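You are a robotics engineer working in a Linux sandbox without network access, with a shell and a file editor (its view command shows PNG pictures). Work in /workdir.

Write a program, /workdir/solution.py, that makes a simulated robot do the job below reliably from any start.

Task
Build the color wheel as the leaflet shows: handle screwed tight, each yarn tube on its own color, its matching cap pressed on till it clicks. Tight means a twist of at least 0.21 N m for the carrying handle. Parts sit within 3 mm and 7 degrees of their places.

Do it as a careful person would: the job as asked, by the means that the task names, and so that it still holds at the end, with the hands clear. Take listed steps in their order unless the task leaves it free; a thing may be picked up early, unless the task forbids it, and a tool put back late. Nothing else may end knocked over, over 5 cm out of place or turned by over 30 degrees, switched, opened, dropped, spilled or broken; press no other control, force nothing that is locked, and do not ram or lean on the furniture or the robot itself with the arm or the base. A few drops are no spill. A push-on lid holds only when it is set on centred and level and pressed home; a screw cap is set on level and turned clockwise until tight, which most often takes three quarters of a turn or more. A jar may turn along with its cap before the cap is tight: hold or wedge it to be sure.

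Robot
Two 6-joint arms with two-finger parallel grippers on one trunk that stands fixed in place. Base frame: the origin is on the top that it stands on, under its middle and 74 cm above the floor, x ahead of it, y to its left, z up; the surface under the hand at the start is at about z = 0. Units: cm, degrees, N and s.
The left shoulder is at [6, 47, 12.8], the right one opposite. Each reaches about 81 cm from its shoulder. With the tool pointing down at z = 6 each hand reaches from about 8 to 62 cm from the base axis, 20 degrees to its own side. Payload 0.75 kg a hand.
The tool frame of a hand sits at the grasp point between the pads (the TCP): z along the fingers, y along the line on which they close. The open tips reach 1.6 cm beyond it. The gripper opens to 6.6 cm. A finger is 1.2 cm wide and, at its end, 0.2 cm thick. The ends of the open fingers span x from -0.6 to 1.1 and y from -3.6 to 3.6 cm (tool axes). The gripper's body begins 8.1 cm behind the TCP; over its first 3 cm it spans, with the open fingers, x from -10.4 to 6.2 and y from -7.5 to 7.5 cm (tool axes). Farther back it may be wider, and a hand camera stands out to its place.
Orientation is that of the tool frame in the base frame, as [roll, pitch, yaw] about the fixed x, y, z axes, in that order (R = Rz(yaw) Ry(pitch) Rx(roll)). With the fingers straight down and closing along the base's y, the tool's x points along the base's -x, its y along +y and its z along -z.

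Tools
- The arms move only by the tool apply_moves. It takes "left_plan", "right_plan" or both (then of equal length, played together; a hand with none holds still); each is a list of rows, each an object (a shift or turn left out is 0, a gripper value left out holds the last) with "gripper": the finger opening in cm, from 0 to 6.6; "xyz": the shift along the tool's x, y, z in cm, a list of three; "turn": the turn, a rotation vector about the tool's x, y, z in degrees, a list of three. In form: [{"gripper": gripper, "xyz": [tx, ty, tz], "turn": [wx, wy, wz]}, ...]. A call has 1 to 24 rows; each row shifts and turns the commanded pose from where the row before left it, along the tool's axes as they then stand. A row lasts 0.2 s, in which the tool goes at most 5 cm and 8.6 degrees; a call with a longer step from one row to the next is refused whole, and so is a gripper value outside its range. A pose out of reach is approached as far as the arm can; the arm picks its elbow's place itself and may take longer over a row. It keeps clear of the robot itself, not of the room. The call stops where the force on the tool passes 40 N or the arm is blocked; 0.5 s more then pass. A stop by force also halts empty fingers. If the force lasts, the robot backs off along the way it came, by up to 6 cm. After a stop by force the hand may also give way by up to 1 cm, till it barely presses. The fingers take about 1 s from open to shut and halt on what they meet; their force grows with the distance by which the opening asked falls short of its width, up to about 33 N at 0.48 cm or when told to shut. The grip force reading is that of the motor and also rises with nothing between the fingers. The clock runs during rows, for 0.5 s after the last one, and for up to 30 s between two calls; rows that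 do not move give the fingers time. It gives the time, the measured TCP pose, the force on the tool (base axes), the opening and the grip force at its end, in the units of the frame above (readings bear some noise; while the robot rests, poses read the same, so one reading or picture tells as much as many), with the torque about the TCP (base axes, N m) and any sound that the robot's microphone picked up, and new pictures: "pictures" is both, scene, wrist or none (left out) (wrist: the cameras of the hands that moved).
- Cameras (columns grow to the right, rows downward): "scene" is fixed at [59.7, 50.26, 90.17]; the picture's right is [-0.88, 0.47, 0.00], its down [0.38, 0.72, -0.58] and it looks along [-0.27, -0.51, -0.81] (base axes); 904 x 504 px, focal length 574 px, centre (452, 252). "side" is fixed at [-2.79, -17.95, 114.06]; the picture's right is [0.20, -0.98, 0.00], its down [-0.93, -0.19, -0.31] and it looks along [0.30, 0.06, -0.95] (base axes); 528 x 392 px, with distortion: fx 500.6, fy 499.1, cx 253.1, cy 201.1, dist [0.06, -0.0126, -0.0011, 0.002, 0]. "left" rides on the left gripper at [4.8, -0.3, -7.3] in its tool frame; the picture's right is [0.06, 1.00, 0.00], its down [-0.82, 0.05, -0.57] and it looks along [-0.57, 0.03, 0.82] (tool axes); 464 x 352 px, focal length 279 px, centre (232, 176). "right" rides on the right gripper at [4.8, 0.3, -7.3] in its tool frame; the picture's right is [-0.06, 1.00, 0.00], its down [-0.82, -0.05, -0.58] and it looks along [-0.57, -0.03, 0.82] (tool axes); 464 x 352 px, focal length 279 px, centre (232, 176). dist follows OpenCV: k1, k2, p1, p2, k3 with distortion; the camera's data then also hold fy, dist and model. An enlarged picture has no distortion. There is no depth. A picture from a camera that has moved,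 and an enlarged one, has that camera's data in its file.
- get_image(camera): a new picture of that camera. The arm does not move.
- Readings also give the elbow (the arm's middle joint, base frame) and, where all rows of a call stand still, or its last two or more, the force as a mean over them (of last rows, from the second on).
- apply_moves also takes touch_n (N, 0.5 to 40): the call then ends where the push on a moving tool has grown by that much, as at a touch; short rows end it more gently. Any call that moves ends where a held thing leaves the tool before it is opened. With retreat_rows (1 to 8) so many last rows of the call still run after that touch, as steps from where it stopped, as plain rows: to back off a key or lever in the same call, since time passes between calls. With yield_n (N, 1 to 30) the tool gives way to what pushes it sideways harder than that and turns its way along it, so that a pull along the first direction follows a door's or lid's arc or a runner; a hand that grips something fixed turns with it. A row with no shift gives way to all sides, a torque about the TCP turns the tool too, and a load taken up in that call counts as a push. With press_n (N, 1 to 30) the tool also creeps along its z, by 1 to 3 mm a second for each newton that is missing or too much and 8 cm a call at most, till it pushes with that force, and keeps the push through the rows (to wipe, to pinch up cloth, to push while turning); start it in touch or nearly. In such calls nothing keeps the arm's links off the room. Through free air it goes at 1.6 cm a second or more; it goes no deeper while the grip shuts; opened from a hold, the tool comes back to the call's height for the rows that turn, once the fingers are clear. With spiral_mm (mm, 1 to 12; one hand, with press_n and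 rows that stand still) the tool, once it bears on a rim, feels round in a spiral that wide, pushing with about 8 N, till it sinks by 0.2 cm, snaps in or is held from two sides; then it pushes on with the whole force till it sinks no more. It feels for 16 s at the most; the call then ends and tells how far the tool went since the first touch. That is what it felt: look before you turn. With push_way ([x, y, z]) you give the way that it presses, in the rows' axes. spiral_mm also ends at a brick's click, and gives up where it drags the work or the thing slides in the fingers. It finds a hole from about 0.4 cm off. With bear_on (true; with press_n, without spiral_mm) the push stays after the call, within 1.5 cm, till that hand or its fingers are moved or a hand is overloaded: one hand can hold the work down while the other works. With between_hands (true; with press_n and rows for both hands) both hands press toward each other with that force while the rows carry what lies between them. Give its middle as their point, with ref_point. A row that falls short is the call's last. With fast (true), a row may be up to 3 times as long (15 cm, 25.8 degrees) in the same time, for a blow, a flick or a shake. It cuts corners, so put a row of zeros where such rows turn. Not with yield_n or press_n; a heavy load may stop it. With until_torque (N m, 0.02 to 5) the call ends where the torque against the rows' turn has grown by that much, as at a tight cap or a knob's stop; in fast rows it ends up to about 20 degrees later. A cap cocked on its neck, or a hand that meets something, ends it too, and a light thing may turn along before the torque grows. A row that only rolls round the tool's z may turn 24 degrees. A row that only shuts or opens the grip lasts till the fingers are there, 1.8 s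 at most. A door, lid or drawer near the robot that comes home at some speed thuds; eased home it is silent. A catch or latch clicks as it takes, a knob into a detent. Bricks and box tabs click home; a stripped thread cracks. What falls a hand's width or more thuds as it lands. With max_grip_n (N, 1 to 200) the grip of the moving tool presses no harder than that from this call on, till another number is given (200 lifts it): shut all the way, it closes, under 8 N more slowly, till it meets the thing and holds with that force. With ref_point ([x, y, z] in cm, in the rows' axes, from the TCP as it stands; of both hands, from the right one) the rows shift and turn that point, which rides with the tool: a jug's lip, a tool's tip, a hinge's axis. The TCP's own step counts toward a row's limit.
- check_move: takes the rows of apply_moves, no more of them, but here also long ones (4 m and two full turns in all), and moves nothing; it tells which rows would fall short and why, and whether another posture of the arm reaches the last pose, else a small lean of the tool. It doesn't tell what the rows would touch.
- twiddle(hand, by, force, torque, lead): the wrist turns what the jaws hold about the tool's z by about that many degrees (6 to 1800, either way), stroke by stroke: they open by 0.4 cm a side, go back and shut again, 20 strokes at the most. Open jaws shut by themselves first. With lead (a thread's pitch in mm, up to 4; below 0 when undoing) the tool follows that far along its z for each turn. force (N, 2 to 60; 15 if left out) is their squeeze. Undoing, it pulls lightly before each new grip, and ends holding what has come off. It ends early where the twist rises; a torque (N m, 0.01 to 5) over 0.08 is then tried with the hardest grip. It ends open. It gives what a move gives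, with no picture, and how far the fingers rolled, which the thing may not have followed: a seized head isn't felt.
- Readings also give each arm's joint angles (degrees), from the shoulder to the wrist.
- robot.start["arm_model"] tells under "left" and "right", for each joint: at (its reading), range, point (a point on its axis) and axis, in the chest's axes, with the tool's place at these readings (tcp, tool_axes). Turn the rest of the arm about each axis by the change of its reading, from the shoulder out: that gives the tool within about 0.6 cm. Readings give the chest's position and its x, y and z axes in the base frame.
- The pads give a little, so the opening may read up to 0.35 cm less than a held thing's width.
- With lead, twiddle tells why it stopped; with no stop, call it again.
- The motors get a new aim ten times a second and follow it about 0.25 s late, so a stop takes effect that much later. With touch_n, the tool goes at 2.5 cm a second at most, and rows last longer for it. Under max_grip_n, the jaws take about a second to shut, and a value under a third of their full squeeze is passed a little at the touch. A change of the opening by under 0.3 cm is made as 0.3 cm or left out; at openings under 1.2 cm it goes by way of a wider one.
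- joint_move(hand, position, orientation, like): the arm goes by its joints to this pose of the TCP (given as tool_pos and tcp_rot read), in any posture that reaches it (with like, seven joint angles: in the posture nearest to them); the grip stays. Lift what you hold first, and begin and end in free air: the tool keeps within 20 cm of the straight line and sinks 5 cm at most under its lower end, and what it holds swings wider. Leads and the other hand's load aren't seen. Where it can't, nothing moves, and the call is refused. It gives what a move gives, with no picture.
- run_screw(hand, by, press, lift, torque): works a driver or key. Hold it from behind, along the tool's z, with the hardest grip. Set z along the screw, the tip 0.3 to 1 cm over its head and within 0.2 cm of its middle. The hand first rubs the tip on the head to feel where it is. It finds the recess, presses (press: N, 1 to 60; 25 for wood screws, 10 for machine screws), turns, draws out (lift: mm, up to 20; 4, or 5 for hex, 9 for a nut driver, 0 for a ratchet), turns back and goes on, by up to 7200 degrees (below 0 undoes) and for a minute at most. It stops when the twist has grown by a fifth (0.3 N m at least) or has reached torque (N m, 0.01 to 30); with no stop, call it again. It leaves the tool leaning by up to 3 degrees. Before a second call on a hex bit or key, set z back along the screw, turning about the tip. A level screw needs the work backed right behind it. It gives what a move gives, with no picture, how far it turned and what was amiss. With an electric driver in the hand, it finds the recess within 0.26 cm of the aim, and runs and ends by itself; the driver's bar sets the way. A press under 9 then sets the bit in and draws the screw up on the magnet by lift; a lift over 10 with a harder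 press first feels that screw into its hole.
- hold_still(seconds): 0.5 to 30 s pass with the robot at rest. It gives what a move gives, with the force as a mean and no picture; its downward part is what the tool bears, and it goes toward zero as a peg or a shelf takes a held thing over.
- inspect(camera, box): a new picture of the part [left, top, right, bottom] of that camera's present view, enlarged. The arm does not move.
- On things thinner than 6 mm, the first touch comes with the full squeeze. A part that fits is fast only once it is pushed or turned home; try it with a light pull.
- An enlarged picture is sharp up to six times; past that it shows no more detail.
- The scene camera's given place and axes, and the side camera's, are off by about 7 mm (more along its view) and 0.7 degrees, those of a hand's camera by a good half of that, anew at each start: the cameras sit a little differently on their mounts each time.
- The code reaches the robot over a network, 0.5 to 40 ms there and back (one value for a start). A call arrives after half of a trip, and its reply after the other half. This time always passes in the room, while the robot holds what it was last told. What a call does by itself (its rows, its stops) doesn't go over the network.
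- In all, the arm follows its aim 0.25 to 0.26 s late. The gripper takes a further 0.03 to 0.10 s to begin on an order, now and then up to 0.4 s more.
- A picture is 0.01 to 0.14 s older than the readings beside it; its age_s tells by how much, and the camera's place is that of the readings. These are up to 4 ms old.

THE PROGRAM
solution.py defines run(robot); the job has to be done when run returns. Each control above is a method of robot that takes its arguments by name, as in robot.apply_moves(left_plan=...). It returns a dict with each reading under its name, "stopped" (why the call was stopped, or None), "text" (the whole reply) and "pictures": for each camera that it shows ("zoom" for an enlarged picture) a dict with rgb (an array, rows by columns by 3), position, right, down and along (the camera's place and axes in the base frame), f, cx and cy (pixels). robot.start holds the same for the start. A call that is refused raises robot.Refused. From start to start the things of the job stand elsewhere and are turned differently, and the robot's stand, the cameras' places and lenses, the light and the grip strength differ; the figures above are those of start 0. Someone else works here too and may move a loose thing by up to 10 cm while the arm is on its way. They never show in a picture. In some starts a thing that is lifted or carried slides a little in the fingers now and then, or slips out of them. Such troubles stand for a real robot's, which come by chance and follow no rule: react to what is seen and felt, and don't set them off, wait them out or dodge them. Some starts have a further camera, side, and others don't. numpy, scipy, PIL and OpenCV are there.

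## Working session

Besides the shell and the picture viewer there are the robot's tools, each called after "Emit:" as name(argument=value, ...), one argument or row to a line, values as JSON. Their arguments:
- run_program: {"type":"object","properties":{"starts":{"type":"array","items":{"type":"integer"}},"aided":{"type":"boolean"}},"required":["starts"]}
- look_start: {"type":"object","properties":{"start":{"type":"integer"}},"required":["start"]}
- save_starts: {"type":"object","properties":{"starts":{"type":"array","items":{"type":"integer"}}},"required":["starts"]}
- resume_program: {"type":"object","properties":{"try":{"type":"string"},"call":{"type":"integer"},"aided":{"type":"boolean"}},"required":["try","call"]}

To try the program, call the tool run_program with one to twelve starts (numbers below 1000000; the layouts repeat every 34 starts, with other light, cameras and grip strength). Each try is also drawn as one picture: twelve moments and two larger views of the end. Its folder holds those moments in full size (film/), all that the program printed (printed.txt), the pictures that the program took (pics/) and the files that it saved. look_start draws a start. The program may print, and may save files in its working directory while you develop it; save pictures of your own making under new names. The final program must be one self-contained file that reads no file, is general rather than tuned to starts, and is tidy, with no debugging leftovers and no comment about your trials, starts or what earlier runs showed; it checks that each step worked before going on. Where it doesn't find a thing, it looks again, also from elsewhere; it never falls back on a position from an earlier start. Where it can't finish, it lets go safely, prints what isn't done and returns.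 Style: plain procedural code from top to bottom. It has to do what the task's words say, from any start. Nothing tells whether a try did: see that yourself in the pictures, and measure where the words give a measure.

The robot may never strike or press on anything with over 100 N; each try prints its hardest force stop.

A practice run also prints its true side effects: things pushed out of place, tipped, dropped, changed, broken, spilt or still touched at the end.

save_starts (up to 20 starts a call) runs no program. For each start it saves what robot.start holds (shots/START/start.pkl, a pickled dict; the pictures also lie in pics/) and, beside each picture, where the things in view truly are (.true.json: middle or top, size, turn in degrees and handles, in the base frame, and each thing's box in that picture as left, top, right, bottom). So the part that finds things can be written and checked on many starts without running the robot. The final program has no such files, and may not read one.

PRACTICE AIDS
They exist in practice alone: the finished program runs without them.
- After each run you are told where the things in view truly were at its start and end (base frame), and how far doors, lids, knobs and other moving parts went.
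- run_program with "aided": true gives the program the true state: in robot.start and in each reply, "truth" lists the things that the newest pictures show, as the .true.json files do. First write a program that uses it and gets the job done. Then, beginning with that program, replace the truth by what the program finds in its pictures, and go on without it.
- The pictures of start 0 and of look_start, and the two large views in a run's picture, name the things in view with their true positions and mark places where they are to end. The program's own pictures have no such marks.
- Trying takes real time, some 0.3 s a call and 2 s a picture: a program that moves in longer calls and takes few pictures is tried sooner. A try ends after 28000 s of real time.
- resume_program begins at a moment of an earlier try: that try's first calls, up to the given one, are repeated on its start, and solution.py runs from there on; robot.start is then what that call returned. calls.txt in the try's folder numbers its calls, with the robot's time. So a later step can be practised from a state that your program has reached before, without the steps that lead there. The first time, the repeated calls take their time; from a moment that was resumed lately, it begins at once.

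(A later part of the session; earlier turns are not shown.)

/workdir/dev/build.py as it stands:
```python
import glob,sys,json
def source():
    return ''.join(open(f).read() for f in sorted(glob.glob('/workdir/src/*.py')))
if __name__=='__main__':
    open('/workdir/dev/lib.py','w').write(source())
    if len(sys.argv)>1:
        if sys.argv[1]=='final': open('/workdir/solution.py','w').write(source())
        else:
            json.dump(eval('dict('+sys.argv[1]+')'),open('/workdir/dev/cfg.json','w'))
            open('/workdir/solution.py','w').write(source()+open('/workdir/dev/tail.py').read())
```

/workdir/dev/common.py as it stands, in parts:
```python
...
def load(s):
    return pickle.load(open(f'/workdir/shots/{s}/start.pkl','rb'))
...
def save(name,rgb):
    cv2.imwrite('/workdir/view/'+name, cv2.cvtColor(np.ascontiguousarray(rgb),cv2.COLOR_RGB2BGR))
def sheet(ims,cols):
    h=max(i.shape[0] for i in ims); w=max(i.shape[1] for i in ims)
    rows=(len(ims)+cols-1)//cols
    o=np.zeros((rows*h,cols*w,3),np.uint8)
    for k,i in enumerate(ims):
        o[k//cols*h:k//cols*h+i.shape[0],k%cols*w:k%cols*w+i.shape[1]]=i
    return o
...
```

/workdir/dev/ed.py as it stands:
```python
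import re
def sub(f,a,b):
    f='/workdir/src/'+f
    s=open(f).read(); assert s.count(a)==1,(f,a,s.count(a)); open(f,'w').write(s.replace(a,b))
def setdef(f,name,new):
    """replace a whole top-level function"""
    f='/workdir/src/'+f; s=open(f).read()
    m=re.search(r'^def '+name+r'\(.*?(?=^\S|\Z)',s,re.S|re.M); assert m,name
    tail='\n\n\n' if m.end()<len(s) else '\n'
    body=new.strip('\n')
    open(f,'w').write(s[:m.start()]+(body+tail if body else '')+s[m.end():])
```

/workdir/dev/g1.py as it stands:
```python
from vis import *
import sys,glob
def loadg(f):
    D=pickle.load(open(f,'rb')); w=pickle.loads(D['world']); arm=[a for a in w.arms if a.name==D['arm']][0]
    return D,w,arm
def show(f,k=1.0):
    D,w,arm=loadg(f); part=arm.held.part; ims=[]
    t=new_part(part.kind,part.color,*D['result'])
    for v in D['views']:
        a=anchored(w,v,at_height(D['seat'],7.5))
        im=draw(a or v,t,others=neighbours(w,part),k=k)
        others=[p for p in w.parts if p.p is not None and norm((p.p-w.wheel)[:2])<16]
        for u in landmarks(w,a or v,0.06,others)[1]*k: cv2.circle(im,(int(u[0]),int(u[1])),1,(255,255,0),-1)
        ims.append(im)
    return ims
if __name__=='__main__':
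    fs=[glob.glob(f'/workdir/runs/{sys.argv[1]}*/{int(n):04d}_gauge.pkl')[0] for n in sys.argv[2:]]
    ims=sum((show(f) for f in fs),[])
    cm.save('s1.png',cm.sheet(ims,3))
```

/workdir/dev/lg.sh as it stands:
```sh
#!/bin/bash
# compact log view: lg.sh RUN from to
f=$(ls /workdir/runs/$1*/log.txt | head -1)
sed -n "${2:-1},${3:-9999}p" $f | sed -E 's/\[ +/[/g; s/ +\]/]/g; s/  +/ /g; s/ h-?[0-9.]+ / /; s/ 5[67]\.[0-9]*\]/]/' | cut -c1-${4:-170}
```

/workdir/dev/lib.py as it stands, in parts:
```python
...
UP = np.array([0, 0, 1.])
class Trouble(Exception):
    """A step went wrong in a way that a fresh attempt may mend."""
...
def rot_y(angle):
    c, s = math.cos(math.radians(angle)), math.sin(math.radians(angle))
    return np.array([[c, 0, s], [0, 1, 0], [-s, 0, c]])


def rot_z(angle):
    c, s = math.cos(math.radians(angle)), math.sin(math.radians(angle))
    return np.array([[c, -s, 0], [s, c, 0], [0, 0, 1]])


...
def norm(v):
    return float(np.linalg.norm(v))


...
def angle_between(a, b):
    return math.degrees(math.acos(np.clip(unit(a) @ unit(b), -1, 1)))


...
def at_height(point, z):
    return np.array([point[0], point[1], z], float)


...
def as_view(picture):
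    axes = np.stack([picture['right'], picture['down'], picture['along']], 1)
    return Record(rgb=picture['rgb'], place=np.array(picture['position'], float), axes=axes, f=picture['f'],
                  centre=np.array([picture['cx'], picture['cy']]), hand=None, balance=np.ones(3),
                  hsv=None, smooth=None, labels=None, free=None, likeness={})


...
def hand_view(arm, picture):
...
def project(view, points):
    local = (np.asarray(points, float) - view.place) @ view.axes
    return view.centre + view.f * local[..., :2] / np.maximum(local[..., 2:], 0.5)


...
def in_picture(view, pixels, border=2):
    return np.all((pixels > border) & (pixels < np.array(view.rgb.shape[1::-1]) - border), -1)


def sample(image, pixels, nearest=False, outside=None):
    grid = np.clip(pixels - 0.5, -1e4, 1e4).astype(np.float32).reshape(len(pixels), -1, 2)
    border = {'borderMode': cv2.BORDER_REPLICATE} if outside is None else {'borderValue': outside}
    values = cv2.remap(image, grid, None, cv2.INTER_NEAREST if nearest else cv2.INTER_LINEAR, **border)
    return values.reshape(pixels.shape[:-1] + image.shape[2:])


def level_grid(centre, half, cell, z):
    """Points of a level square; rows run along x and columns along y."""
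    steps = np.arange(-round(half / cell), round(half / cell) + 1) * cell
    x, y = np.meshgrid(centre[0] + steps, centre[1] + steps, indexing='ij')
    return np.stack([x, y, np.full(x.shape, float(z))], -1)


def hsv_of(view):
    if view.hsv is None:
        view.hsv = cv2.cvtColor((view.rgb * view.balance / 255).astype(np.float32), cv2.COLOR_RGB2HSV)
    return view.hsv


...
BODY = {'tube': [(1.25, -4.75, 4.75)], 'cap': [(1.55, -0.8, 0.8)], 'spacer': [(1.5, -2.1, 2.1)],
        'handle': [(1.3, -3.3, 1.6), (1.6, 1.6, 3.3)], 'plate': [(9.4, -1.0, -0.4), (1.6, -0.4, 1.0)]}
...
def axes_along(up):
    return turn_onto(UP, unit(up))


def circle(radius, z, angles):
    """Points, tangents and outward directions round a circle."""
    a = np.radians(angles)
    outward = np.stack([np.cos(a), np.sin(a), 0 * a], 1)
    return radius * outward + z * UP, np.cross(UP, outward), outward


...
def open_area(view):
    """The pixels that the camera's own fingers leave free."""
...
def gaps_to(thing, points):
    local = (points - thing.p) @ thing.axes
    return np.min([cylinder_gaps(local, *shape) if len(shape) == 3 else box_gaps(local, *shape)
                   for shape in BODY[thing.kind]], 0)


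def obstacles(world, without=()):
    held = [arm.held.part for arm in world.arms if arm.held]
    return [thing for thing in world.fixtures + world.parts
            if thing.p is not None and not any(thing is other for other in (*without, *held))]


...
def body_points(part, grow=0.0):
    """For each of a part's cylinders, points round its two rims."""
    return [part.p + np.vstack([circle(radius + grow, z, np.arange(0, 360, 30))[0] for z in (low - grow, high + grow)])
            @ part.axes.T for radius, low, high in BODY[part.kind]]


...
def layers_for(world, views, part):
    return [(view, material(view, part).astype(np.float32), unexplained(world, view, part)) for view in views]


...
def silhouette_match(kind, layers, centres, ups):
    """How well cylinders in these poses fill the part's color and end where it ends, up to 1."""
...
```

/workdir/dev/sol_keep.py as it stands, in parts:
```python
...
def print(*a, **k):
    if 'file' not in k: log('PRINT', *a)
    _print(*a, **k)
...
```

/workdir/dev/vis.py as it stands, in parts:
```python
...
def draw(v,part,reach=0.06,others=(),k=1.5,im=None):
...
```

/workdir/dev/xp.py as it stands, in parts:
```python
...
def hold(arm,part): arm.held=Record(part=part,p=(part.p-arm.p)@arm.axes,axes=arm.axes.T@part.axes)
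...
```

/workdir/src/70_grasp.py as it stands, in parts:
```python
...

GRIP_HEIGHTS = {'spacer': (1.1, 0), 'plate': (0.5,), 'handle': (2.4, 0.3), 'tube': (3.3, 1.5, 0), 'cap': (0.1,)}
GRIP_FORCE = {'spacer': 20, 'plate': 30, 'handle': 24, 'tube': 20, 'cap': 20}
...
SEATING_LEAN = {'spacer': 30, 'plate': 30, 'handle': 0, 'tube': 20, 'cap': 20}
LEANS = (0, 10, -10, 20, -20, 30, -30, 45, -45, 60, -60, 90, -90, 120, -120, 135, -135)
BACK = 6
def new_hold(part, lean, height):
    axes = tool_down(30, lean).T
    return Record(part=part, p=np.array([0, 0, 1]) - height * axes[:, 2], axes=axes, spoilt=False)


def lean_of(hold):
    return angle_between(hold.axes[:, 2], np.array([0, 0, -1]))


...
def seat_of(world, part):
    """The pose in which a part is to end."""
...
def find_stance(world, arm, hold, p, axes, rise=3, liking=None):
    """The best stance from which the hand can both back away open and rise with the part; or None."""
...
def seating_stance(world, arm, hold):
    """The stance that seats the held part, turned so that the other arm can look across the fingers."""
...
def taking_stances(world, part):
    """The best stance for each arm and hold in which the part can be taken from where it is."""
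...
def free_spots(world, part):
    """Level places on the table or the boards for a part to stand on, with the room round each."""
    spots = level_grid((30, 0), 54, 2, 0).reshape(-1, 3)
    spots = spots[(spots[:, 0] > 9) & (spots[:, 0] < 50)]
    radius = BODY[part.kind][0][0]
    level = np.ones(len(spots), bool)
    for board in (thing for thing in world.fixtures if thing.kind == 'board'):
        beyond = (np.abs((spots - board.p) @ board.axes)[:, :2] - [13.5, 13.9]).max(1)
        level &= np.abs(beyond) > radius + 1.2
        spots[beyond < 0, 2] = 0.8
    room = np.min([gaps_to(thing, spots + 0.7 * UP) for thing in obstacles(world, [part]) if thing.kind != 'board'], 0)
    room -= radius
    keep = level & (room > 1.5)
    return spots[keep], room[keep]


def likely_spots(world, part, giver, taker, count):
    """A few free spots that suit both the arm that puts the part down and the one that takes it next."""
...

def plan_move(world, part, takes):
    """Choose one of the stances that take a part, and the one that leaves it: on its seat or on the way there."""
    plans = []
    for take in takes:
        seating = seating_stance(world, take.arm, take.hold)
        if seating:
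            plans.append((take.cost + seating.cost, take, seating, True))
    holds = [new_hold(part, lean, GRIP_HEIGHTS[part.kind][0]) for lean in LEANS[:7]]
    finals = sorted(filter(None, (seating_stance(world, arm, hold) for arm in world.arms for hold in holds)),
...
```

```bash
cd /workdir/dev; cat > ctx.sh <<'E'
#!/bin/bash
bash lg.sh $1 | grep -B${3:-4} -A${4:-4} -- "$2"
E
bash ctx.sh 032_start109 "is not where" 3 3 | cut -c1-150; bash ctx.sh 032_start109 "not to be found" 16 4; bash ctx.sh 032_start130 "is not where" 4 3 | cut -c1-150
```

```text
[103 114s] PLAN 0.0s plate 
 take left c0.2 lean20 p[40.82 65.43 1.99] w5.6 q[35. 12. 116. -20. 44. 66.] 
 seat left c1.2 lean20 p[26.55 -10.08 6.2] w5.6 q[-76. 47. 47. 16. 74. -55.]
[105 117s] PRINT plate: the plate is not where it was
[113 124s] detect 0.1s 
 plate lost
[129 143s] detect 0.2s 
--
[167 185s] PLAN 0.0s handle 
 take right c0.0 lean-0 p[22.46 -42.98 4.26] w5.6 q[14. -29. 148. 0. 62. -1.] 
 seat right c0.0 lean-0 p[26.55 -10.08 10.5] w5.6 q[61. 14. 89. 0. 77. 46.]
[169 187s] PRINT handle: the handle is not where it was
[177 197s] detect 0.0s 
 handle lost
[194 221s] detect 0.2s 
--
 take left c4.8 lean60 p[52.03 33.16 1.44] w3.7 q[-9. 56. 46. -19. 107. -7.] 
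 put left c0.5 lean60 p[16. 4. 4.75] w4.9 q[-53. 31. 102. -63. 75. 131.]
[503 615s] refit blue tube [50.79 32.79 2.06] up[57.27 0.46 1.63] T[53.1, 32.6, 1.2] t90 sh0.77 d[-1.24 -0.37 0.61]
[505 616s] PRINT blue tube: the blue tube is not where it was
[506 617s] grip left 3.7 -> 3.72
[515 629s] detect 0.1s 
 blue tube [51.7 33.35 2.05] up[57.2 0.99 -3.17] T[53.1, 32.6, 1.2] t90
--
[833 988s] PLAN 0.1s purple cap 
 take left c0.6 lean-20 p[28.59 20.49 1.73] w5.5 q[-53. 16. 110. 6. 64. 27.] 
 seat left c1.7 lean-20 p[20.35 -10.7 10.] w5.5 q[-81. 43. 49. 16. 76. 126.]
[836 993s] PRINT purple cap: the purple cap is not where it was
[844 1002s] detect 0.1s 
 purple cap [29.51 28.03 2.09] up[-3.61 -1.53] T[30.5, 27.6, 1.6] t0
[844 1002s] PLAN 0.1s purple cap 
[981 1170s] pressed None [1. -1.2 16.4] [30.21 -14.95 9.99]
[982 1170s] grip right 5.5 -> 5.54
[986 1174s] MEASURED True green cap [30.21 -15.11 9.97] up[-0.53 1.15] T[30.8, -15.6, 10.0] t0 sh0.86/0.93 n2 [0.07 0.01 -0.03]
[994 1183s] MEASURED True handle [26.53 -10.05 10.44] up[-0.1 -0.1] T[27.2, -10.5, 10.5] t0 sh0.75/0.97 n4 [-0.02 0.03 -0.06]
[994 1183s] MEASURED True red tube [22.86 -4.99 5.75] up[-1.15 -1.34] T[23.5, -5.4, 5.8] t0 sh1.00/0.87 n4 [-0.05 0.06 0.]
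[994 1183s] MEASURED True orange tube [29.06 -4.4 5.43] up[0.43 -1.6] T[29.8, -4.8, 5.8] t0 sh0.82/0.89 n4 [-0.01 0.04 -0.32]
[994 1183s] MEASURED True yellow tube [32.75 -9.43 5.75] up[-1.01 0.17] T[33.4, -9.9, 5.8] t0 sh0.96/0.93 n4 [0.06 0.04 0.]
[994 1183s] MEASURED False purple tube [20.22 -10.75 5.76] up[2.15 0.51] T[21.0, -11.1, 5.8] t0 sh0.35/0.35 n4 False
[994 1183s] MEASURED True blue tube [23.92 -15.82 5.66] up[1.66 1.32] T[24.6, -16.2, 5.8] t0 sh0.78/0.77 n4 [-0.05 -0.08 -0.09]
[994 1183s] MEASURED True green tube [30.25 -15.12 5.35] up[-0.41 0.93] T[30.8, -15.6, 5.8] t0 sh0.79/0.77 n4 [0.11 -0. -0.4]
[994 1183s] MEASURED True red cap [22.84 -5.03 9.96] up[-0.47 -0.66] T[23.5, -5.4, 10.0] t0 sh0.78/0.97 n4 [-0.06 0.02 -0.04]
[994 1183s] MEASURED True orange cap [29.06 -4.36 9.95] up[-0.09 -0.07] T[29.8, -4.8, 10.0] t0 sh0.82/0.95 n4 [-0.02 0.08 -0.05]
[994 1183s] MEASURED True yellow cap [32.73 -9.41 9.98] up[-0.74 0.42] T[33.4, -9.9, 10.0] t0 sh0.78/0.98 n4 [0.04 0.06 -0.02]
[994 1183s] MEASURED True purple cap [20.35 -10.7 9.97] up[1.03 0.3] T[21.0, -11.1, 10.0] t0 sh0.81/0.88 n4 [-0. 0. -0.03]
[994 1183s] MEASURED True blue cap [24. -15.77 9.96] up[-1.33 -1.5] T[24.6, -16.2, 10.0] t0 sh0.75/0.93 n4 [0.03 -0.04 -0.04]
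[994 1183s] MEASURED True green cap [30.19 -15.09 9.97] up[-0.67 -0.32] T[30.8, -15.6, 10.0] t0 sh0.81/0.99 n4 [0.05 0.03 -0.03]
[994 1183s] PRINT purple tube: the purple tube is not to be found
[998 1186s] MEASURED True purple tube [20.34 -10.77 5.75] up[0.98 -0.3] T[21.0, -11.1, 5.8] t0 sh0.48/0.44 n2 [-0.02 -0.07 -0.]
[1002 1189s] MEASURED True purple tube [20.37 -10.77 5.75] up[-0.24 0.39] T[21.0, -11.1, 5.8] t0 sh0.50/0.51 n2 [0.01 -0.07 0.]
[1010 1195s] MEASURED True handle [26.51 -10.07 10.44] up[-0.18 0.05] T[27.2, -10.5, 10.5] t0 sh0.82/0.98 n4 [-0.04 0.01 -0.06]
[1010 1195s] MEASURED True red tube [22.75 -5. 5.6] up[1. -0.14] T[23.5, -5.4, 5.8] t0 sh0.95/0.90 n4 [-0.16 0.05 -0.15]
[142 164s] MEASURED True spacer [31.5 -9.95 3.09] up[0.02 0.34] T[31.3, -9.8, 3.1] t180 sh0.79/0.87 n2 [-0.05 -0.02 -0.01]
[142 164s] PLAN 0.0s plate 
 take left c0.7 lean-30 p[41.89 65.3 0.74] w5.6 q[34. 41. 76. -15. 96. -24.] 
 seat left c1.8 lean-30 p[31.55 -9.93 6.2] w5.6 q[-72. 43. 58. 22. 57. 132.]
[144 168s] PRINT plate: the plate is not where it was
[152 176s] detect 0.1s 
 plate lost
[168 194s] detect 0.2s 
```

```bash
cd /workdir/dev; cat r1.py r3.py; cat sh2.py
```

```text
from g1 import *
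def refits(run):
    for f in sorted(glob.glob(f'/workdir/runs/{run}*/*_refit.pkl')):
        D=pickle.load(open(f,'rb')); w=pickle.loads(D['world']); p=[x for x in w.parts if x.name==D['part']][0]
        yield f,D,w,p
if __name__=='__main__':
    ims=[]
    for f,D,w,p in refits(sys.argv[1]):
        if int(f.split("/")[-1].split("_")[0]) in map(int,sys.argv[2:]):
            try: refit(w,p,D['views'],*D['args'])
            except Trouble: ims.append(D['views'][0].rgb); continue
            ims.append(draw(D['views'][0],p,others=neighbours(w,p),k=1))
    cm.save('s1.png',cm.sheet(ims,4))
from r1 import *
ims=[]
for f,D,w,p in refits(sys.argv[1]):
    if int(f.split("/")[-1].split("_")[0]) in map(int,sys.argv[2:]):
        p0=p.p
        try: refit(w,p,D['views'],*D['args'])
        except Trouble: p.p=p0
        v=D['views'][0]; c=project(v,p.p); h=int(BODY[p.kind][0][2]*0.6*v.f/norm(v.place-p.p)+2.0*v.f/norm(v.place-p.p)); k=170/h
        a=draw(v,p,others=neighbours(w,p),k=k); b=cv2.resize(v.rgb,None,fx=k,fy=k,interpolation=cv2.INTER_CUBIC)
        cc=(c*k)
        ims+= [cv2.getRectSubPix(x,(340,340),tuple(map(float,cc))) for x in (a,)]
cm.save('s1.png',cm.sheet(ims,4))
import sys,glob,cv2,numpy as np, common as cm
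run=glob.glob(f'/workdir/runs/{sys.argv[1]}*')[0]
ims=[]
for n in sys.argv[2:]:
    for f in sorted(glob.glob(f'{run}/pics/{int(n):03d}_*.png')):
        im=cv2.imread(f)[:,:,::-1]; im=cv2.resize(im,(464,352) if im.shape[1]<800 or 'zoom' in f else (464,259),interpolation=cv2.INTER_AREA).copy()
        cv2.putText(im,n,(5,20),0,0.6,(255,0,255),2); ims.append(im)
cm.save('s1.png',cm.sheet(ims,3))
```

```bash
cd /workdir/dev; ls ../runs/032_start109/pics | head -50 | tr '\n' ' '; cat ../runs/032_start109/pics/010_*.json | head -c 700; cat > pv.py <<'E'
from vis import *
import glob,json,sys
def first_state(run):
    return pickle.load(open(sorted(glob.glob(f'/workdir/runs/{run}/state_*.pkl'))[0],'rb'))
def load_views(run,w,nums):
    V=[]
    for n in nums:
        for f in glob.glob(f'/workdir/runs/{run}/pics/{n:03d}_*.png'):
            name=f.split('_')[-1][:-4]
            if name not in('left','right'): continue
            j=json.load(open(f[:-4]+'.json')); j['rgb']=cv2.imread(f)[:,:,::-1].copy()
            arm=w.arms[name=='right']; arm.motors=np.array([0,0,90,0,80,0.]); arm.width=6.6
            v=hand_view(arm,j); v.n=n; V.append(v)
    return V
E
```

```text
000_left.json 000_left.png 000_right.json 000_right.png 000_scene.json 000_scene.png 000_side.json 000_side.png 001_scene.json 001_scene.png 004_left.json 004_left.png 007_left.json 007_left.png 009_left.json 009_left.png 011_left.json 011_left.png 014_left.json 014_left.png 016_left.json 016_left.png 018_left.json 018_left.png 021_left.json 021_left.png 025_right.json 025_right.png 027_right.json 027_right.png 029_right.json 029_right.png 032_right.json 032_right.png 034_right.json 034_right.png 036_right.json 036_right.png 039_right.json 039_right.png 041_right.json 041_right.png 043_right.json 043_right.png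 046_right.json 046_right.png 048_right.json 048_right.png 051_right.json 051_right.png cat: '../runs/032_start109/pics/010_*.json': No such file or directory
```

```bash
cd /workdir/dev; cat ../runs/032_start109/pics/011_left.json | head -c 500; echo; cat > t45.py <<'E'
from pv import *
run=sys.argv[1]
w=first_state(run); n0=int(sorted(glob.glob(f'/workdir/runs/{run}/state_*.pkl'))[0][-8:-4])
V=load_views(run,w,range(2,n0+1)); print(len(V),w.plate.p)
tp=np.array([float(x) for x in sys.argv[2:5]])
pl=w.plate; layers=layers_for(w,V,pl)
print(silhouette_match('plate',layers,np.array([tp,pl.p]),np.array([UP,UP])))
ims=[]
for v,im,free in layers:
    for P in (tp,pl.p):
      if in_picture(v,project(v,P)[None],0)[0] and (P-v.place)@v.axes[:,2]>0:
        a=v.rgb.copy(); b=a.copy(); b[im>0]=(255,0,255); cv2.circle(b,tuple(project(v,P).astype(int)),4,(0,255,255),-1); ims+=[cv2.resize(x,None,fx=.7,fy=.7) for x in(a,b)]
        print(v.n,sample(hsv_of(v),project(v,P+[[3.5,0,0],[0,3.5,0],[-3.5,0,0]]))); break
cm.save('s1.png',cm.sheet(ims[:16],4))
E
python t45.py 032_start109 37.3 -38.3 2.4
```

```text
{"position": [32.09, 4.82, 27.87], "right": [-0.27, 0.8606, -0.4319], "down": [0.9536, 0.1772, -0.2432], "along": [-0.1327, -0.4775, -0.8686], "f": 279.4, "cx": 232.0, "cy": 176.0, "age_s": 0.039}
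22 [40.82 65.43  1.99]
[0.5  0.47]
7 [[166.68   0.14   0.16]
 [ 11.29   0.13   0.17]
 [ 33.44   0.41   0.83]]
9 [[33.72  0.4   0.77]
 [33.49  0.43  0.71]
 [33.98  0.42  0.75]]
11 [[ 94.61   0.02   0.27]
 [233.34   0.02   0.24]
 [ 21.88   0.15   0.16]]
14 [[ 33.53   0.09   0.26]
 [294.32   0.14   0.11]
 [276.09   0.13   0.11]]
16 [[17.67  0.16  0.1 ]
 [36.79  0.35  0.1 ]
 [39.49  0.17  0.11]]
18 [[34.08  0.4   0.76]
 [30.46  0.32  0.28]
 [10.36  0.21  0.12]]
25 [[34.03  0.4   0.94]
 [34.31  0.11  0.3 ]
 [44.71  0.09  0.14]]
46 [[33.04  0.41  0.86]
 [33.62  0.41  0.81]
 [33.28  0.41  0.82]]
48 [[33.65  0.42  0.81]
 [34.01  0.42  0.77]
 [34.18  0.43  0.77]]
51 [[34.51  0.42  0.82]
 [33.63  0.42  0.82]
 [33.12  0.41  0.83]]
53 [[25.27  0.26  0.28]
 [35.95  0.28  0.22]
 [27.66  0.23  0.27]]
```

View /workdir/view/s1.png

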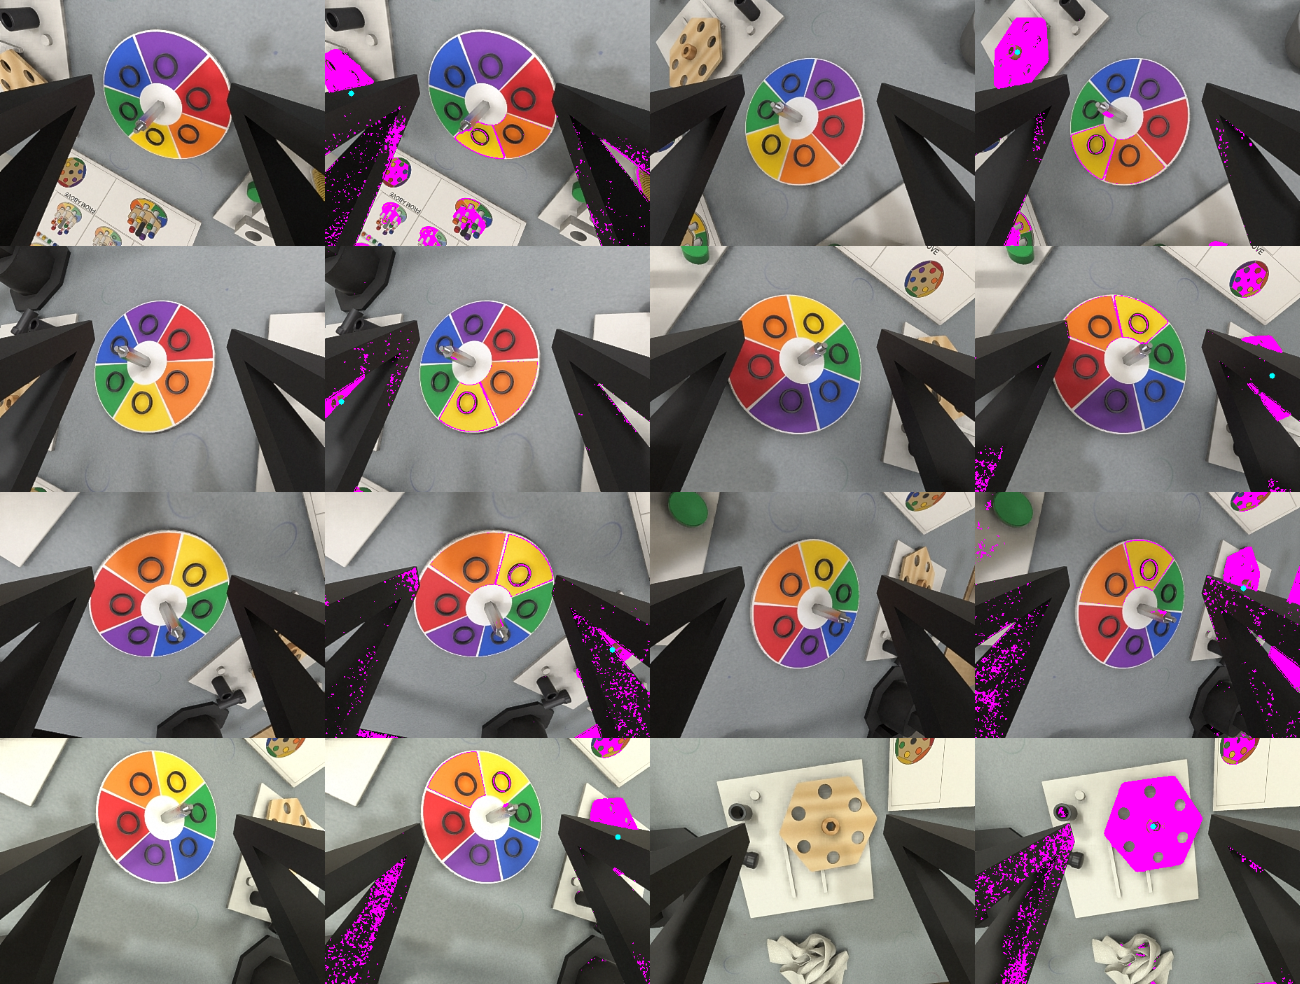

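```bash
cd /workdir/dev; cat > t46.py <<'E'
from pv import *
fs=sorted(glob.glob('/workdir/runs/03[2]*/pics/000_scene.png')+glob.glob('/workdir/runs/029*/pics/000_scene.png')+glob.glob('/workdir/runs/028_start[29]/pics/000_scene.png'))
ims=[]
for f in fs:
    j=json.load(open(f[:-4]+'.json')); j['rgb']=cv2.imread(f)[:,:,::-1].copy(); v=as_view(j)
    g=level_grid((30,0),80,0.36,0)[::-1,::-1]; g=g[(g[:,0,0]>-8)&(g[:,0,0]<75)]
    im=sample(v.rgb,project(v,g),outside=0).copy()
    for y in (-60,0,60): c=int((80-y)/0.36); im[:,c]=(255,0,255)
    for x in (0,60): r=int((g[0,0,0]-x)/0.36); im[r,:]=(255,0,255)
    cv2.putText(im,f.split('/')[3][9:],(5,20),0,0.6,(0,255,255),2); ims.append(im)
cm.save('s1.png',cm.sheet(ims,3))
E
python t46.py; ls /workdir/shots | wc -l; python - <<'E'
import json,glob,collections
c=collections.Counter()
for f in glob.glob('/workdir/shots/*/pics/*scene*.true.json'):
    t=json.load(open(f)); t=t if isinstance(t,list) else t['things']
    for x in t:
        if 'tube' not in x['name']: c[x['name']]+=1
print(c)
E
```

```text
34
Counter({'color wheel base': 34, 'long spacer': 34, 'carrying handle': 34})
```

View /workdir/view/s1.png

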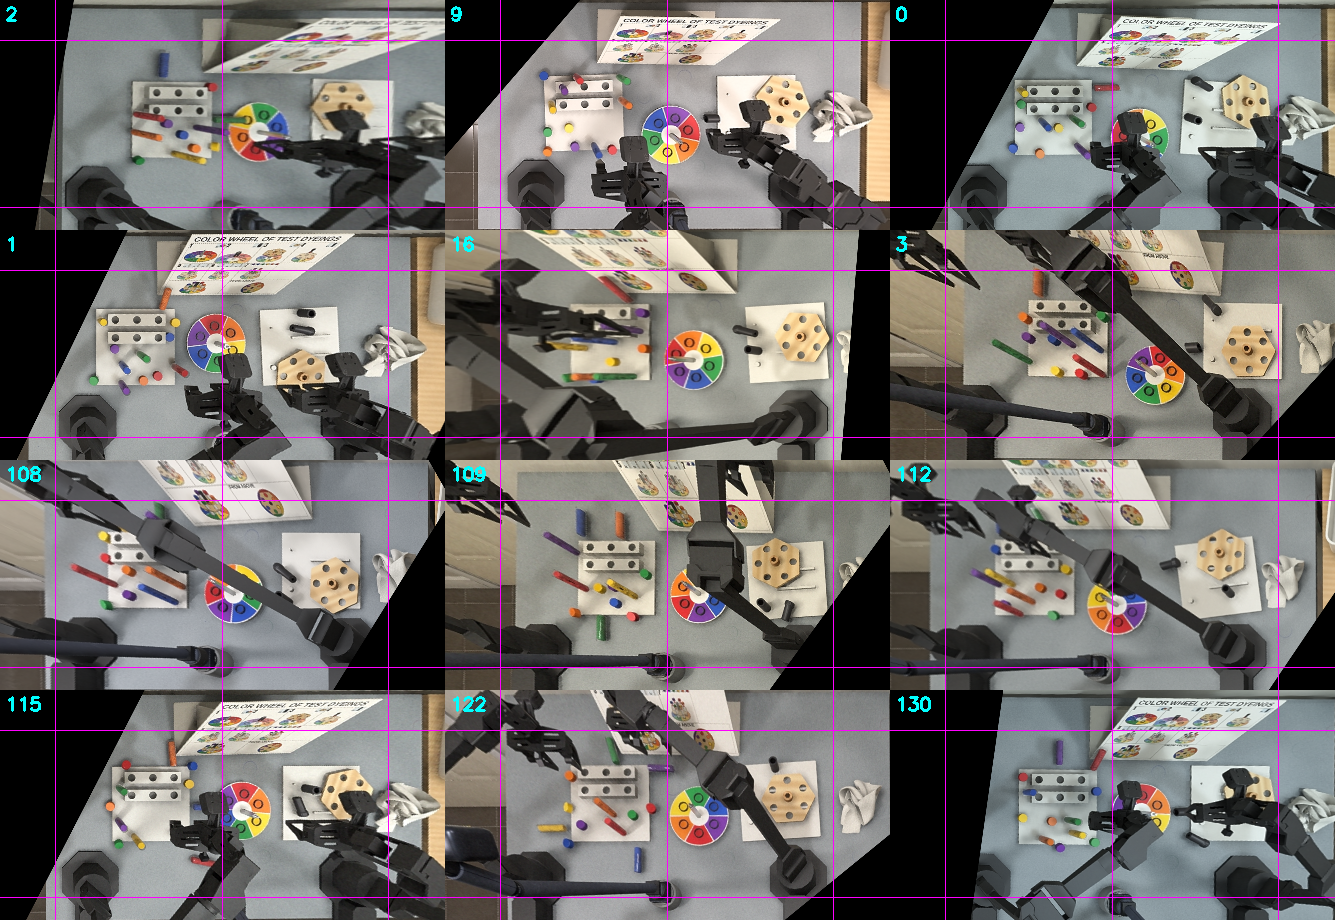

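```bash
cd /workdir/dev; bash lg.sh 032_start115 | grep -A8 "MEASURED True red tube" | cut -c1-160; cat > t47.py <<'E'
from pv import *
run='032_start115'
w=pickle.load(open(sorted(glob.glob(f'/workdir/runs/{run}/state_*.pkl'))[-1],'rb'))
L=[f for f in w.fixtures if 'leaflet' in f.kind][0]; print(L.p,L.axes,[ (f.kind,f.p) for f in w.fixtures if f.kind=='board'])
t=w.parts[4]; print(t.p,t.axes[:,2], (t.p-L.p)@L.axes)
V=load_views(run,w,range(40,303)); 
ims=[]
for v in V:
    if in_picture(v,project(v,t.p)[None],30)[0] and (t.p-v.place)@v.axes[:,2]>0 and sample(open_area(v),project(v,t.p[None]),True,0)[0] and norm(t.p-v.place)<48:
        im=draw(v,t,k=1.4)
        for a,b in (((0,21.1,0),(0,21.1,30)),((0,21.1,0),(0,-21.1,0)),((0,21.1,0),(14,21.1,0))):
            P=L.p+np.linspace(a,b,60)@L.axes.T
            for u in project(v,P)*1.4: cv2.circle(im,tuple(u.astype(int)),1,(255,0,0),-1)
        ims.append(im); print(v.n)
cm.save('s1.png',cm.sheet(ims[-4:],2))
E
python t47.py
```

```text
[299 404s] MEASURED True red tube [37.5 -8.26 5.72] up[-0.58 0.55] T[36.8, -8.5, 5.8] t0 sh0.96/0.98 n2 [-0.02 0.01 -0.03]
[302 409s] refit orange tube [51.96 17.69 1.53] up[-57.04 -5.03 -2.15] T[51.7, 17.5, 1.2] t90 sh0.84 d[-0.17 0.02 0.08]
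[302 409s] evidence -1.89
[302 409s] PRINT orange tube: there is no way to move the orange tube
[302 409s] PRINT orange tube: there is no way to move the orange tube
[302 409s] PRINT orange tube: there is no way to move the orange tube
[302 409s] PRINT orange tube: there is no way to move the orange tube
[302 409s] PRINT orange tube: there is no way to move the orange tube
[302 409s] PRINT orange tube: there is no way to move the orange tube
[51.73 -4.68  0.  ] [[ 0.87 -0.02  0.5 ]
 [ 0.02  1.    0.01]
 [-0.5   0.    0.87]] [('board', array([34.13, 25.12,  0.  ])), ('board', array([ 34.33, -36.87,   0.  ]))]
[51.96 17.69  1.53] [1.   0.09 0.04] [-0.11 22.36  1.71]
64
112
119
210
216
```

View /workdir/view/s1.png

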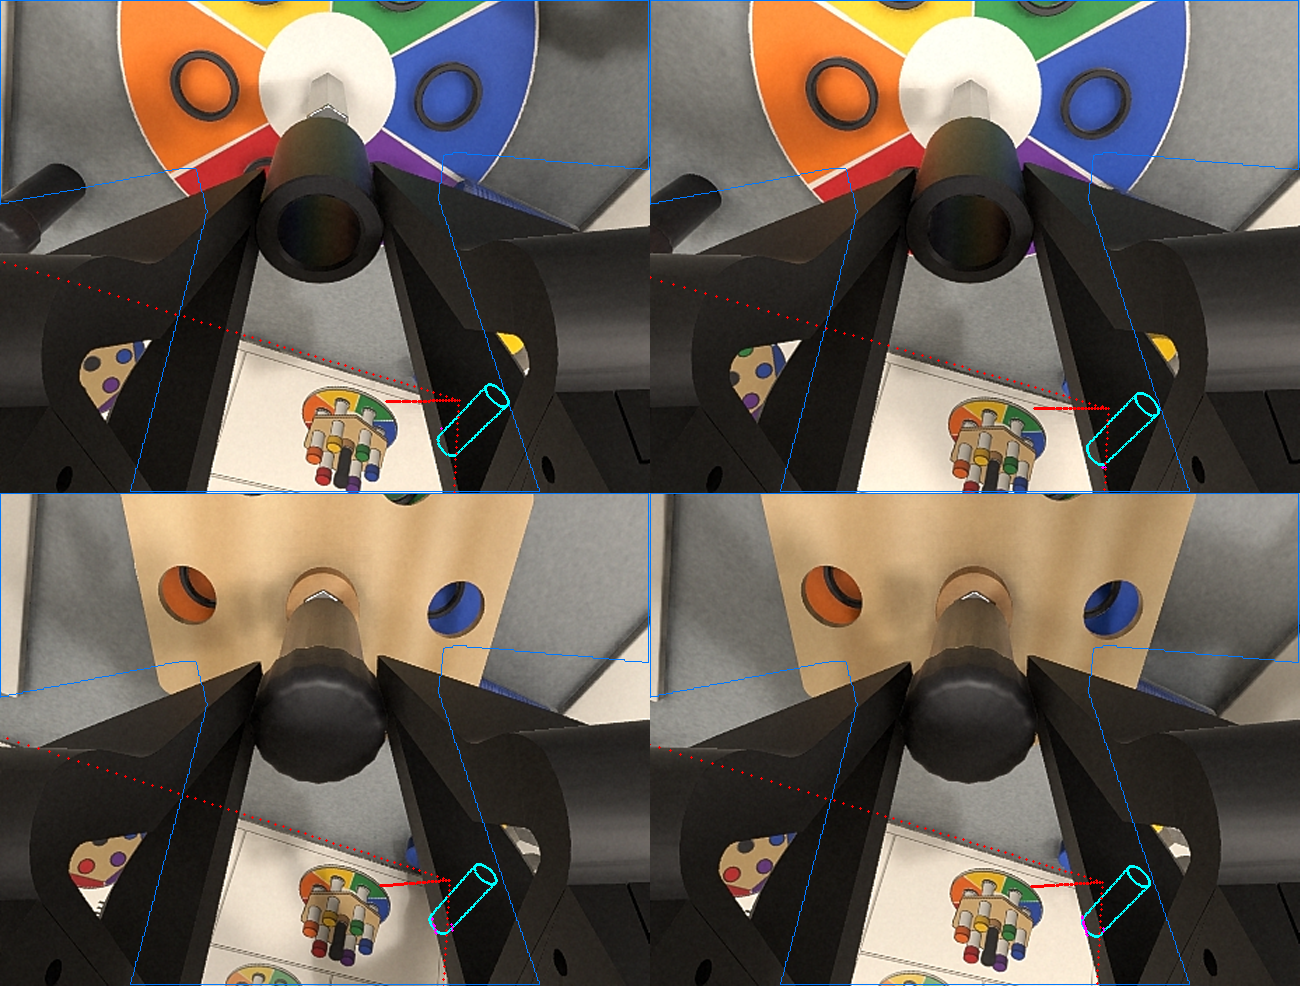

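```bash
cd /workdir/dev; cat d1.py | head -40; python - <<'E'
import json,glob,numpy as np
np.set_printoptions(precision=1,suppress=True,linewidth=200)
D=[];S=[]
for s in range(34):
    T={}
    for f in glob.glob(f'/workdir/shots/{s}/pics/*.true.json'):
        t=json.load(open(f)); t=t if isinstance(t,list) else t['things']
        T.update({x['name']:x for x in t})
    P=[x for n,x in T.items() if 'yarn' in n or 'cap' in n]
    C=np.array([x['centre'][:2] for x in P]); d=np.linalg.norm(C[:,None]-C,axis=-1)+99*np.eye(len(C)); D.append(d.min())
    S+= [(x['tilt']) for x in P if 'yarn' in x['name'] and x['tilt']>3]
print(np.sort(D)); print(sorted(S))
E
```

```text
from fake import *
import time,sys
def tname(p): return {'tube':f'{p.color} yarn tube','cap':f'{p.color} tube cap','spacer':'long spacer','plate':'tube guide plate','handle':'carrying handle'}[p.kind]
def world_of(s,run='021'):
    D=survey_data(s,run); w=new_world(Fake(s%34)); w.wheel=D['wheel']
    for a,e in zip(w.arms,D['err']): a.error=e; update_pose(a)
    V=[fresh(v) for v in D['views']+D['cal']]
    for a in w.arms: a.balance=white_balance([v for v in D['cal'] if v.hand==a.name])
    for v in V: v.balance=w.arms[v.hand=='right'].balance
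    return w,V
if __name__=='__main__':
  for s in SS:
    w,V=world_of(s,sys.argv[1]); T=cm.truth(s%34); t=time.time()
    find_fixtures(w,V)
    if 0: print(s,[(f.kind,f.p[:2].round(1).tolist(),round(heading(f.axes[:,0]),1)) for f in w.fixtures[3:] if f.kind not in('wheel','racks')],round(time.time()-t,1))
    t=time.time(); out=[]
    detect(w,w.parts,V); ok=True
    for p in w.parts:
        tr=T.get(tname(p))
        if tr is None: continue
        if p.p is None: out.append(f'{p.name} MISSING'); continue
        e=p.p-tr['centre']; tilt=angle_between(p.axes[:,2],UP); dt=min(abs(tilt-tr['tilt']),abs(180-tilt-tr['tilt']))
        if not ok or norm(e)>0.9 or dt>12 or p.debug[0]<0.45 or max(p.debug[1])<0.4: out.append(f"{p.name} {ok} e{e} tilt {tilt:.0f}/{tr['tilt']} sc {p.debug[0]:.2f} {np.round(p.debug[1],2)}")
    print(s,round(time.time()-t,1),*out,sep='\n   ')
[4.1 4.4 4.6 4.7 4.7 4.8 4.8 4.8 4.9 4.9 5.  5.  5.1 5.2 5.2 5.2 5.3 5.3 5.4 5.4 5.5 5.6 5.7 5.7 5.9 5.9 5.9 6.  6.  6.  6.  6.4 6.6 6.8]
[41, 42, 43, 50, 80, 80, 81, 82, 82, 82, 82, 84, 90, 90, 90, 90, 90, 90, 90, 90, 90, 90, 90, 90, 90, 90, 90, 90, 90, 90, 90, 90, 90, 90, 90, 90, 90, 90, 90, 90, 90, 90, 90, 90, 90, 90, 90, 90, 90, 90, 90, 90, 90, 90, 90, 90, 90, 90, 90, 90, 90]
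```

```bash
cd /workdir/dev; cat > e32.py <<'E'
from ed import *
sub('70_grasp.py',"'tube': (3.3, 1.5, 0), 'cap'","'tube': (3.3, 1.5, 0, -2.5), 'cap'")
sub('70_grasp.py',"120, -120, 135, -135)","110, -110, 130, -130)")
sub('70_grasp.py',"    spots = level_grid((30, 0), 54, 2, 0)","    spots = level_grid((30, 0), 48, 2, 0)")
setdef('70_grasp.py','plan_move','''def ways_to_rest(part):
    """Tilts in which a part may be let go on a level place, each with its middle's height and a penalty."""
    radius, bottom = BODY[part.kind][0][:2]
    tilts = {'plate': {0: 2.5}, 'cap': {0: 2.5, 22: 10, 90: 25}}.get(part.kind, {0: 2.5, 90: 25})
    return [(tilt, np.abs(rot_y(tilt)[2]) @ [radius, 0, -bottom], penalty) for tilt, penalty in tilts.items()]


def plan_move(world, part, takes):
    """Choose one of the stances that take a part, and the one that leaves it: on its seat or on the way there."""
    plans = []
    for take in takes:
        seating = seating_stance(world, take.arm, take.hold)
        if seating:
            plans.append((take.cost + seating.cost, take, seating, True))
    holds = [new_hold(part, lean, GRIP_HEIGHTS[part.kind][0]) for lean in LEANS[:7]]
    finals = sorted(filter(None, (seating_stance(world, arm, hold) for arm in world.arms for hold in holds)),
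                    key=lambda stance: stance.cost)
    if not finals:
        raise Trouble(f'neither arm reaches the place of the {part.name}')
    for (tilt, lift, penalty), giver in itertools.product(ways_to_rest(part), world.arms):
        mine = [take for take in takes if take.arm is giver and abs(lean_of(take.hold) - tilt) < 66][:8]
        for spot in likely_spots(world, part, giver, finals[0].arm, 8) if mine else ():
            least = min((plan[0] for plan in plans), default=math.inf) - penalty
            if mine[0].cost + finals[0].cost > least:
                break
            p = spot + lift * UP
            nexts = ((final, find_stance(world, final.arm, final.hold, p, np.eye(3))) for final in finals[:4])
            onward = min((final.cost + take.cost for final, take in nexts if take), default=12) if tilt < 90 else 12
            for take in (take for take in mine if take.cost + onward < least):
                for turn in range(0, 360, 45) if tilt else (0,):
                    leave = find_stance(world, giver, take.hold, p, rot_z(turn) @ rot_y(tilt))
                    if leave:
                        plans.append((penalty + take.cost + leave.cost + onward, take, leave, False))
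    if not plans:
        raise Trouble(f'there is no way to move the {part.name}')
    return min(plans, key=lambda plan: plan[0])[1:]
''')
E
python e32.py; python build.py; cat > syn.py <<'E'
from pv import *
import time,copy
W=[pickle.load(open(sorted(glob.glob(d+'/state_*.pkl'))[0],'rb')) for d in sorted(glob.glob('/workdir/runs/02[89]*')+glob.glob('/workdir/runs/032*')+glob.glob('/workdir/runs/026_start8'))]
def sd(s): return f'{s.arm.name[0]} c{s.cost:.1f} l{lean_of(s.hold) * -np.sign(s.hold.axes[0, 2] + 1e-9):.0f} h{1*(np.array([0,0,1])-s.hold.p)@s.hold.axes[:,2]:.1f} {s.p.round()} t{angle_between(s.axes[:,2],UP):.0f}'
def make(seed):
    rng=np.random.default_rng(seed); w=copy.deepcopy(W[seed%len(W)])
    B=[f for f in w.fixtures if f.kind=='board' and f.p[1]>0][0]; R=[f for f in w.fixtures if f.kind=='racks'][0]; L=[f for f in w.fixtures if 'leaflet' in f.kind][0]
    L.p=L.p+[rng.uniform(-.5,.5),rng.uniform(-3,3),0]
    for p in w.parts[3:]: p.p=None
    for p in w.parts[:3]: p.p,p.axes=seat_of(w,p); p.done=True
    placed=[]
    for p in w.parts[3:]:
        while True:
            l=np.array([*rng.uniform(-14.6,14.6,2),0]); c=B.p+B.axes@l
            if gaps_to(R,c+1.5*UP)<1.8 or any(norm(c-o)<4.3 for o in placed): continue
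            over=np.abs(l[:2])-[13.5,13.9]; k=over.argmax(); out=B.axes[:,k]*np.sign(l[k])
            if p.kind=='tube':
                if over[k]<-0.25: p.p,p.axes=at_height(c,5.55),np.eye(3)
                else:
                    d=rot_z(rng.normal(0,8))@out; foot=c+out*(0.5-over[k]); 
                    for tilt in range(90,30,-3):
                        up=d*math.sin(math.radians(tilt))+UP*math.cos(math.radians(tilt))
                        p.p,p.axes=foot+4.75*up+UP*1.25*math.sin(math.radians(tilt)),axes_along(up)
                        if gaps_to(L,np.vstack(body_points(p))).min()>-0.02 and gaps_to(L,p.p+np.linspace(-3.5,3.5,8)[:,None]*up).min()>1.2: break
            else:
                if over[k]<0: p.p,p.axes=at_height(c,1.6),np.eye(3)
                else: p.p,p.axes=at_height(c+0.3*out,1.3),axes_along(UP+0.43*out)
            pts=np.vstack(body_points(p)+[p.p])
            if all(gaps_to(o,pts).min()>0 for o in obstacles(w,[p]) if o.kind not in('board',)): break
        placed.append(c); p.oriented=True
    return w
def test(seed,verbose=False):
    w=make(seed); n=0;T=0
    for p in w.parts[3:]:
        t=time.time(); o=[]; p0=(p.p.round(1),p.axes[:,2].round(1))
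        for k in range(5):
            try: a,b,fin=plan_move(w,p,taking_stances(w,p))
            except Trouble as e: o.append('FAIL '+str(e)); break
            o.append(sd(a)+' > '+sd(b)); p.p,p.axes=b.p,b.axes; n+=1
            if not fin and p.axes[2,2]>0.8: p.axes=np.eye(3); p.p=p.p*[1,1,0]+UP*(-BODY[p.kind][0][1]+0.8*(p.p[2]+BODY[p.kind][0][1]>0.7))
            if fin: break
        p.p,p.axes=seat_of(w,p); p.done=True
        if verbose or 'FAIL' in o[-1] or len(o)>3: print(seed,p.name,*p0,f'{time.time()-t:.1f}s',' | '.join(o),flush=True)
    return n
if __name__=='__main__':
    t=time.time(); print([test(s) for s in range(int(sys.argv[1]),int(sys.argv[2]))],time.time()-t)
E
export OMP_NUM_THREADS=1 OPENBLAS_NUM_THREADS=1; (timeout 550 python syn.py 0 15 > s_a.txt &  timeout 550 python syn.py 15 30 > s_b.txt; wait); cat s_a.txt s_b.txt
```

```text
1 yellow tube [34.7  1.   1.3] [ 0. -1. -0.] 5.1s l c1.2 l110 h1.5 [35.  1.  1.] t90 > l c0.5 l110 h1.5 [ 10. -10.   1.] t90 | r c0.1 l-90 h3.3 [ 10. -10.   1.] t90 > r c0.1 l-90 h3.3 [10. -6.  1.] t90 | r c6.3 l60 h-2.5 [10. -6.  1.] t90 > r c0.8 l60 h-2.5 [ 48. -46.   5.] t0 | r c0.0 l-10 h3.3 [ 48. -46.   5.] t0 > r c0.4 l-10 h3.3 [ 31. -15.   6.] t0
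[14, 19, 17, 13, 15, 19, 14, 16, 16, 16, 16, 15, 18, 19, 21] 388.8669464588165
17 yellow tube [40.1  0.7  1.3] [-0. -1.  0.] 4.5s l c2.7 l90 h0.0 [40.  1.  1.] t90 > l c0.1 l90 h0.0 [12. -6.  1.] t90 | r c0.1 l-90 h3.3 [12. -6.  1.] t90 > r c0.1 l-90 h3.3 [ 10. -14.   1.] t90 | r c4.2 l60 h3.3 [ 10. -14.   1.] t90 > r c0.4 l60 h3.3 [ 38. -26.   5.] t0 | r c0.0 l-0 h3.3 [ 38. -26.   5.] t0 > r c0.0 l-0 h3.3 [34. -6.  6.] t0
[16, 20, 17, 15, 13, 16, 15, 17, 16, 15, 17, 13, 19, 17, 19] 373.2980606555939
```

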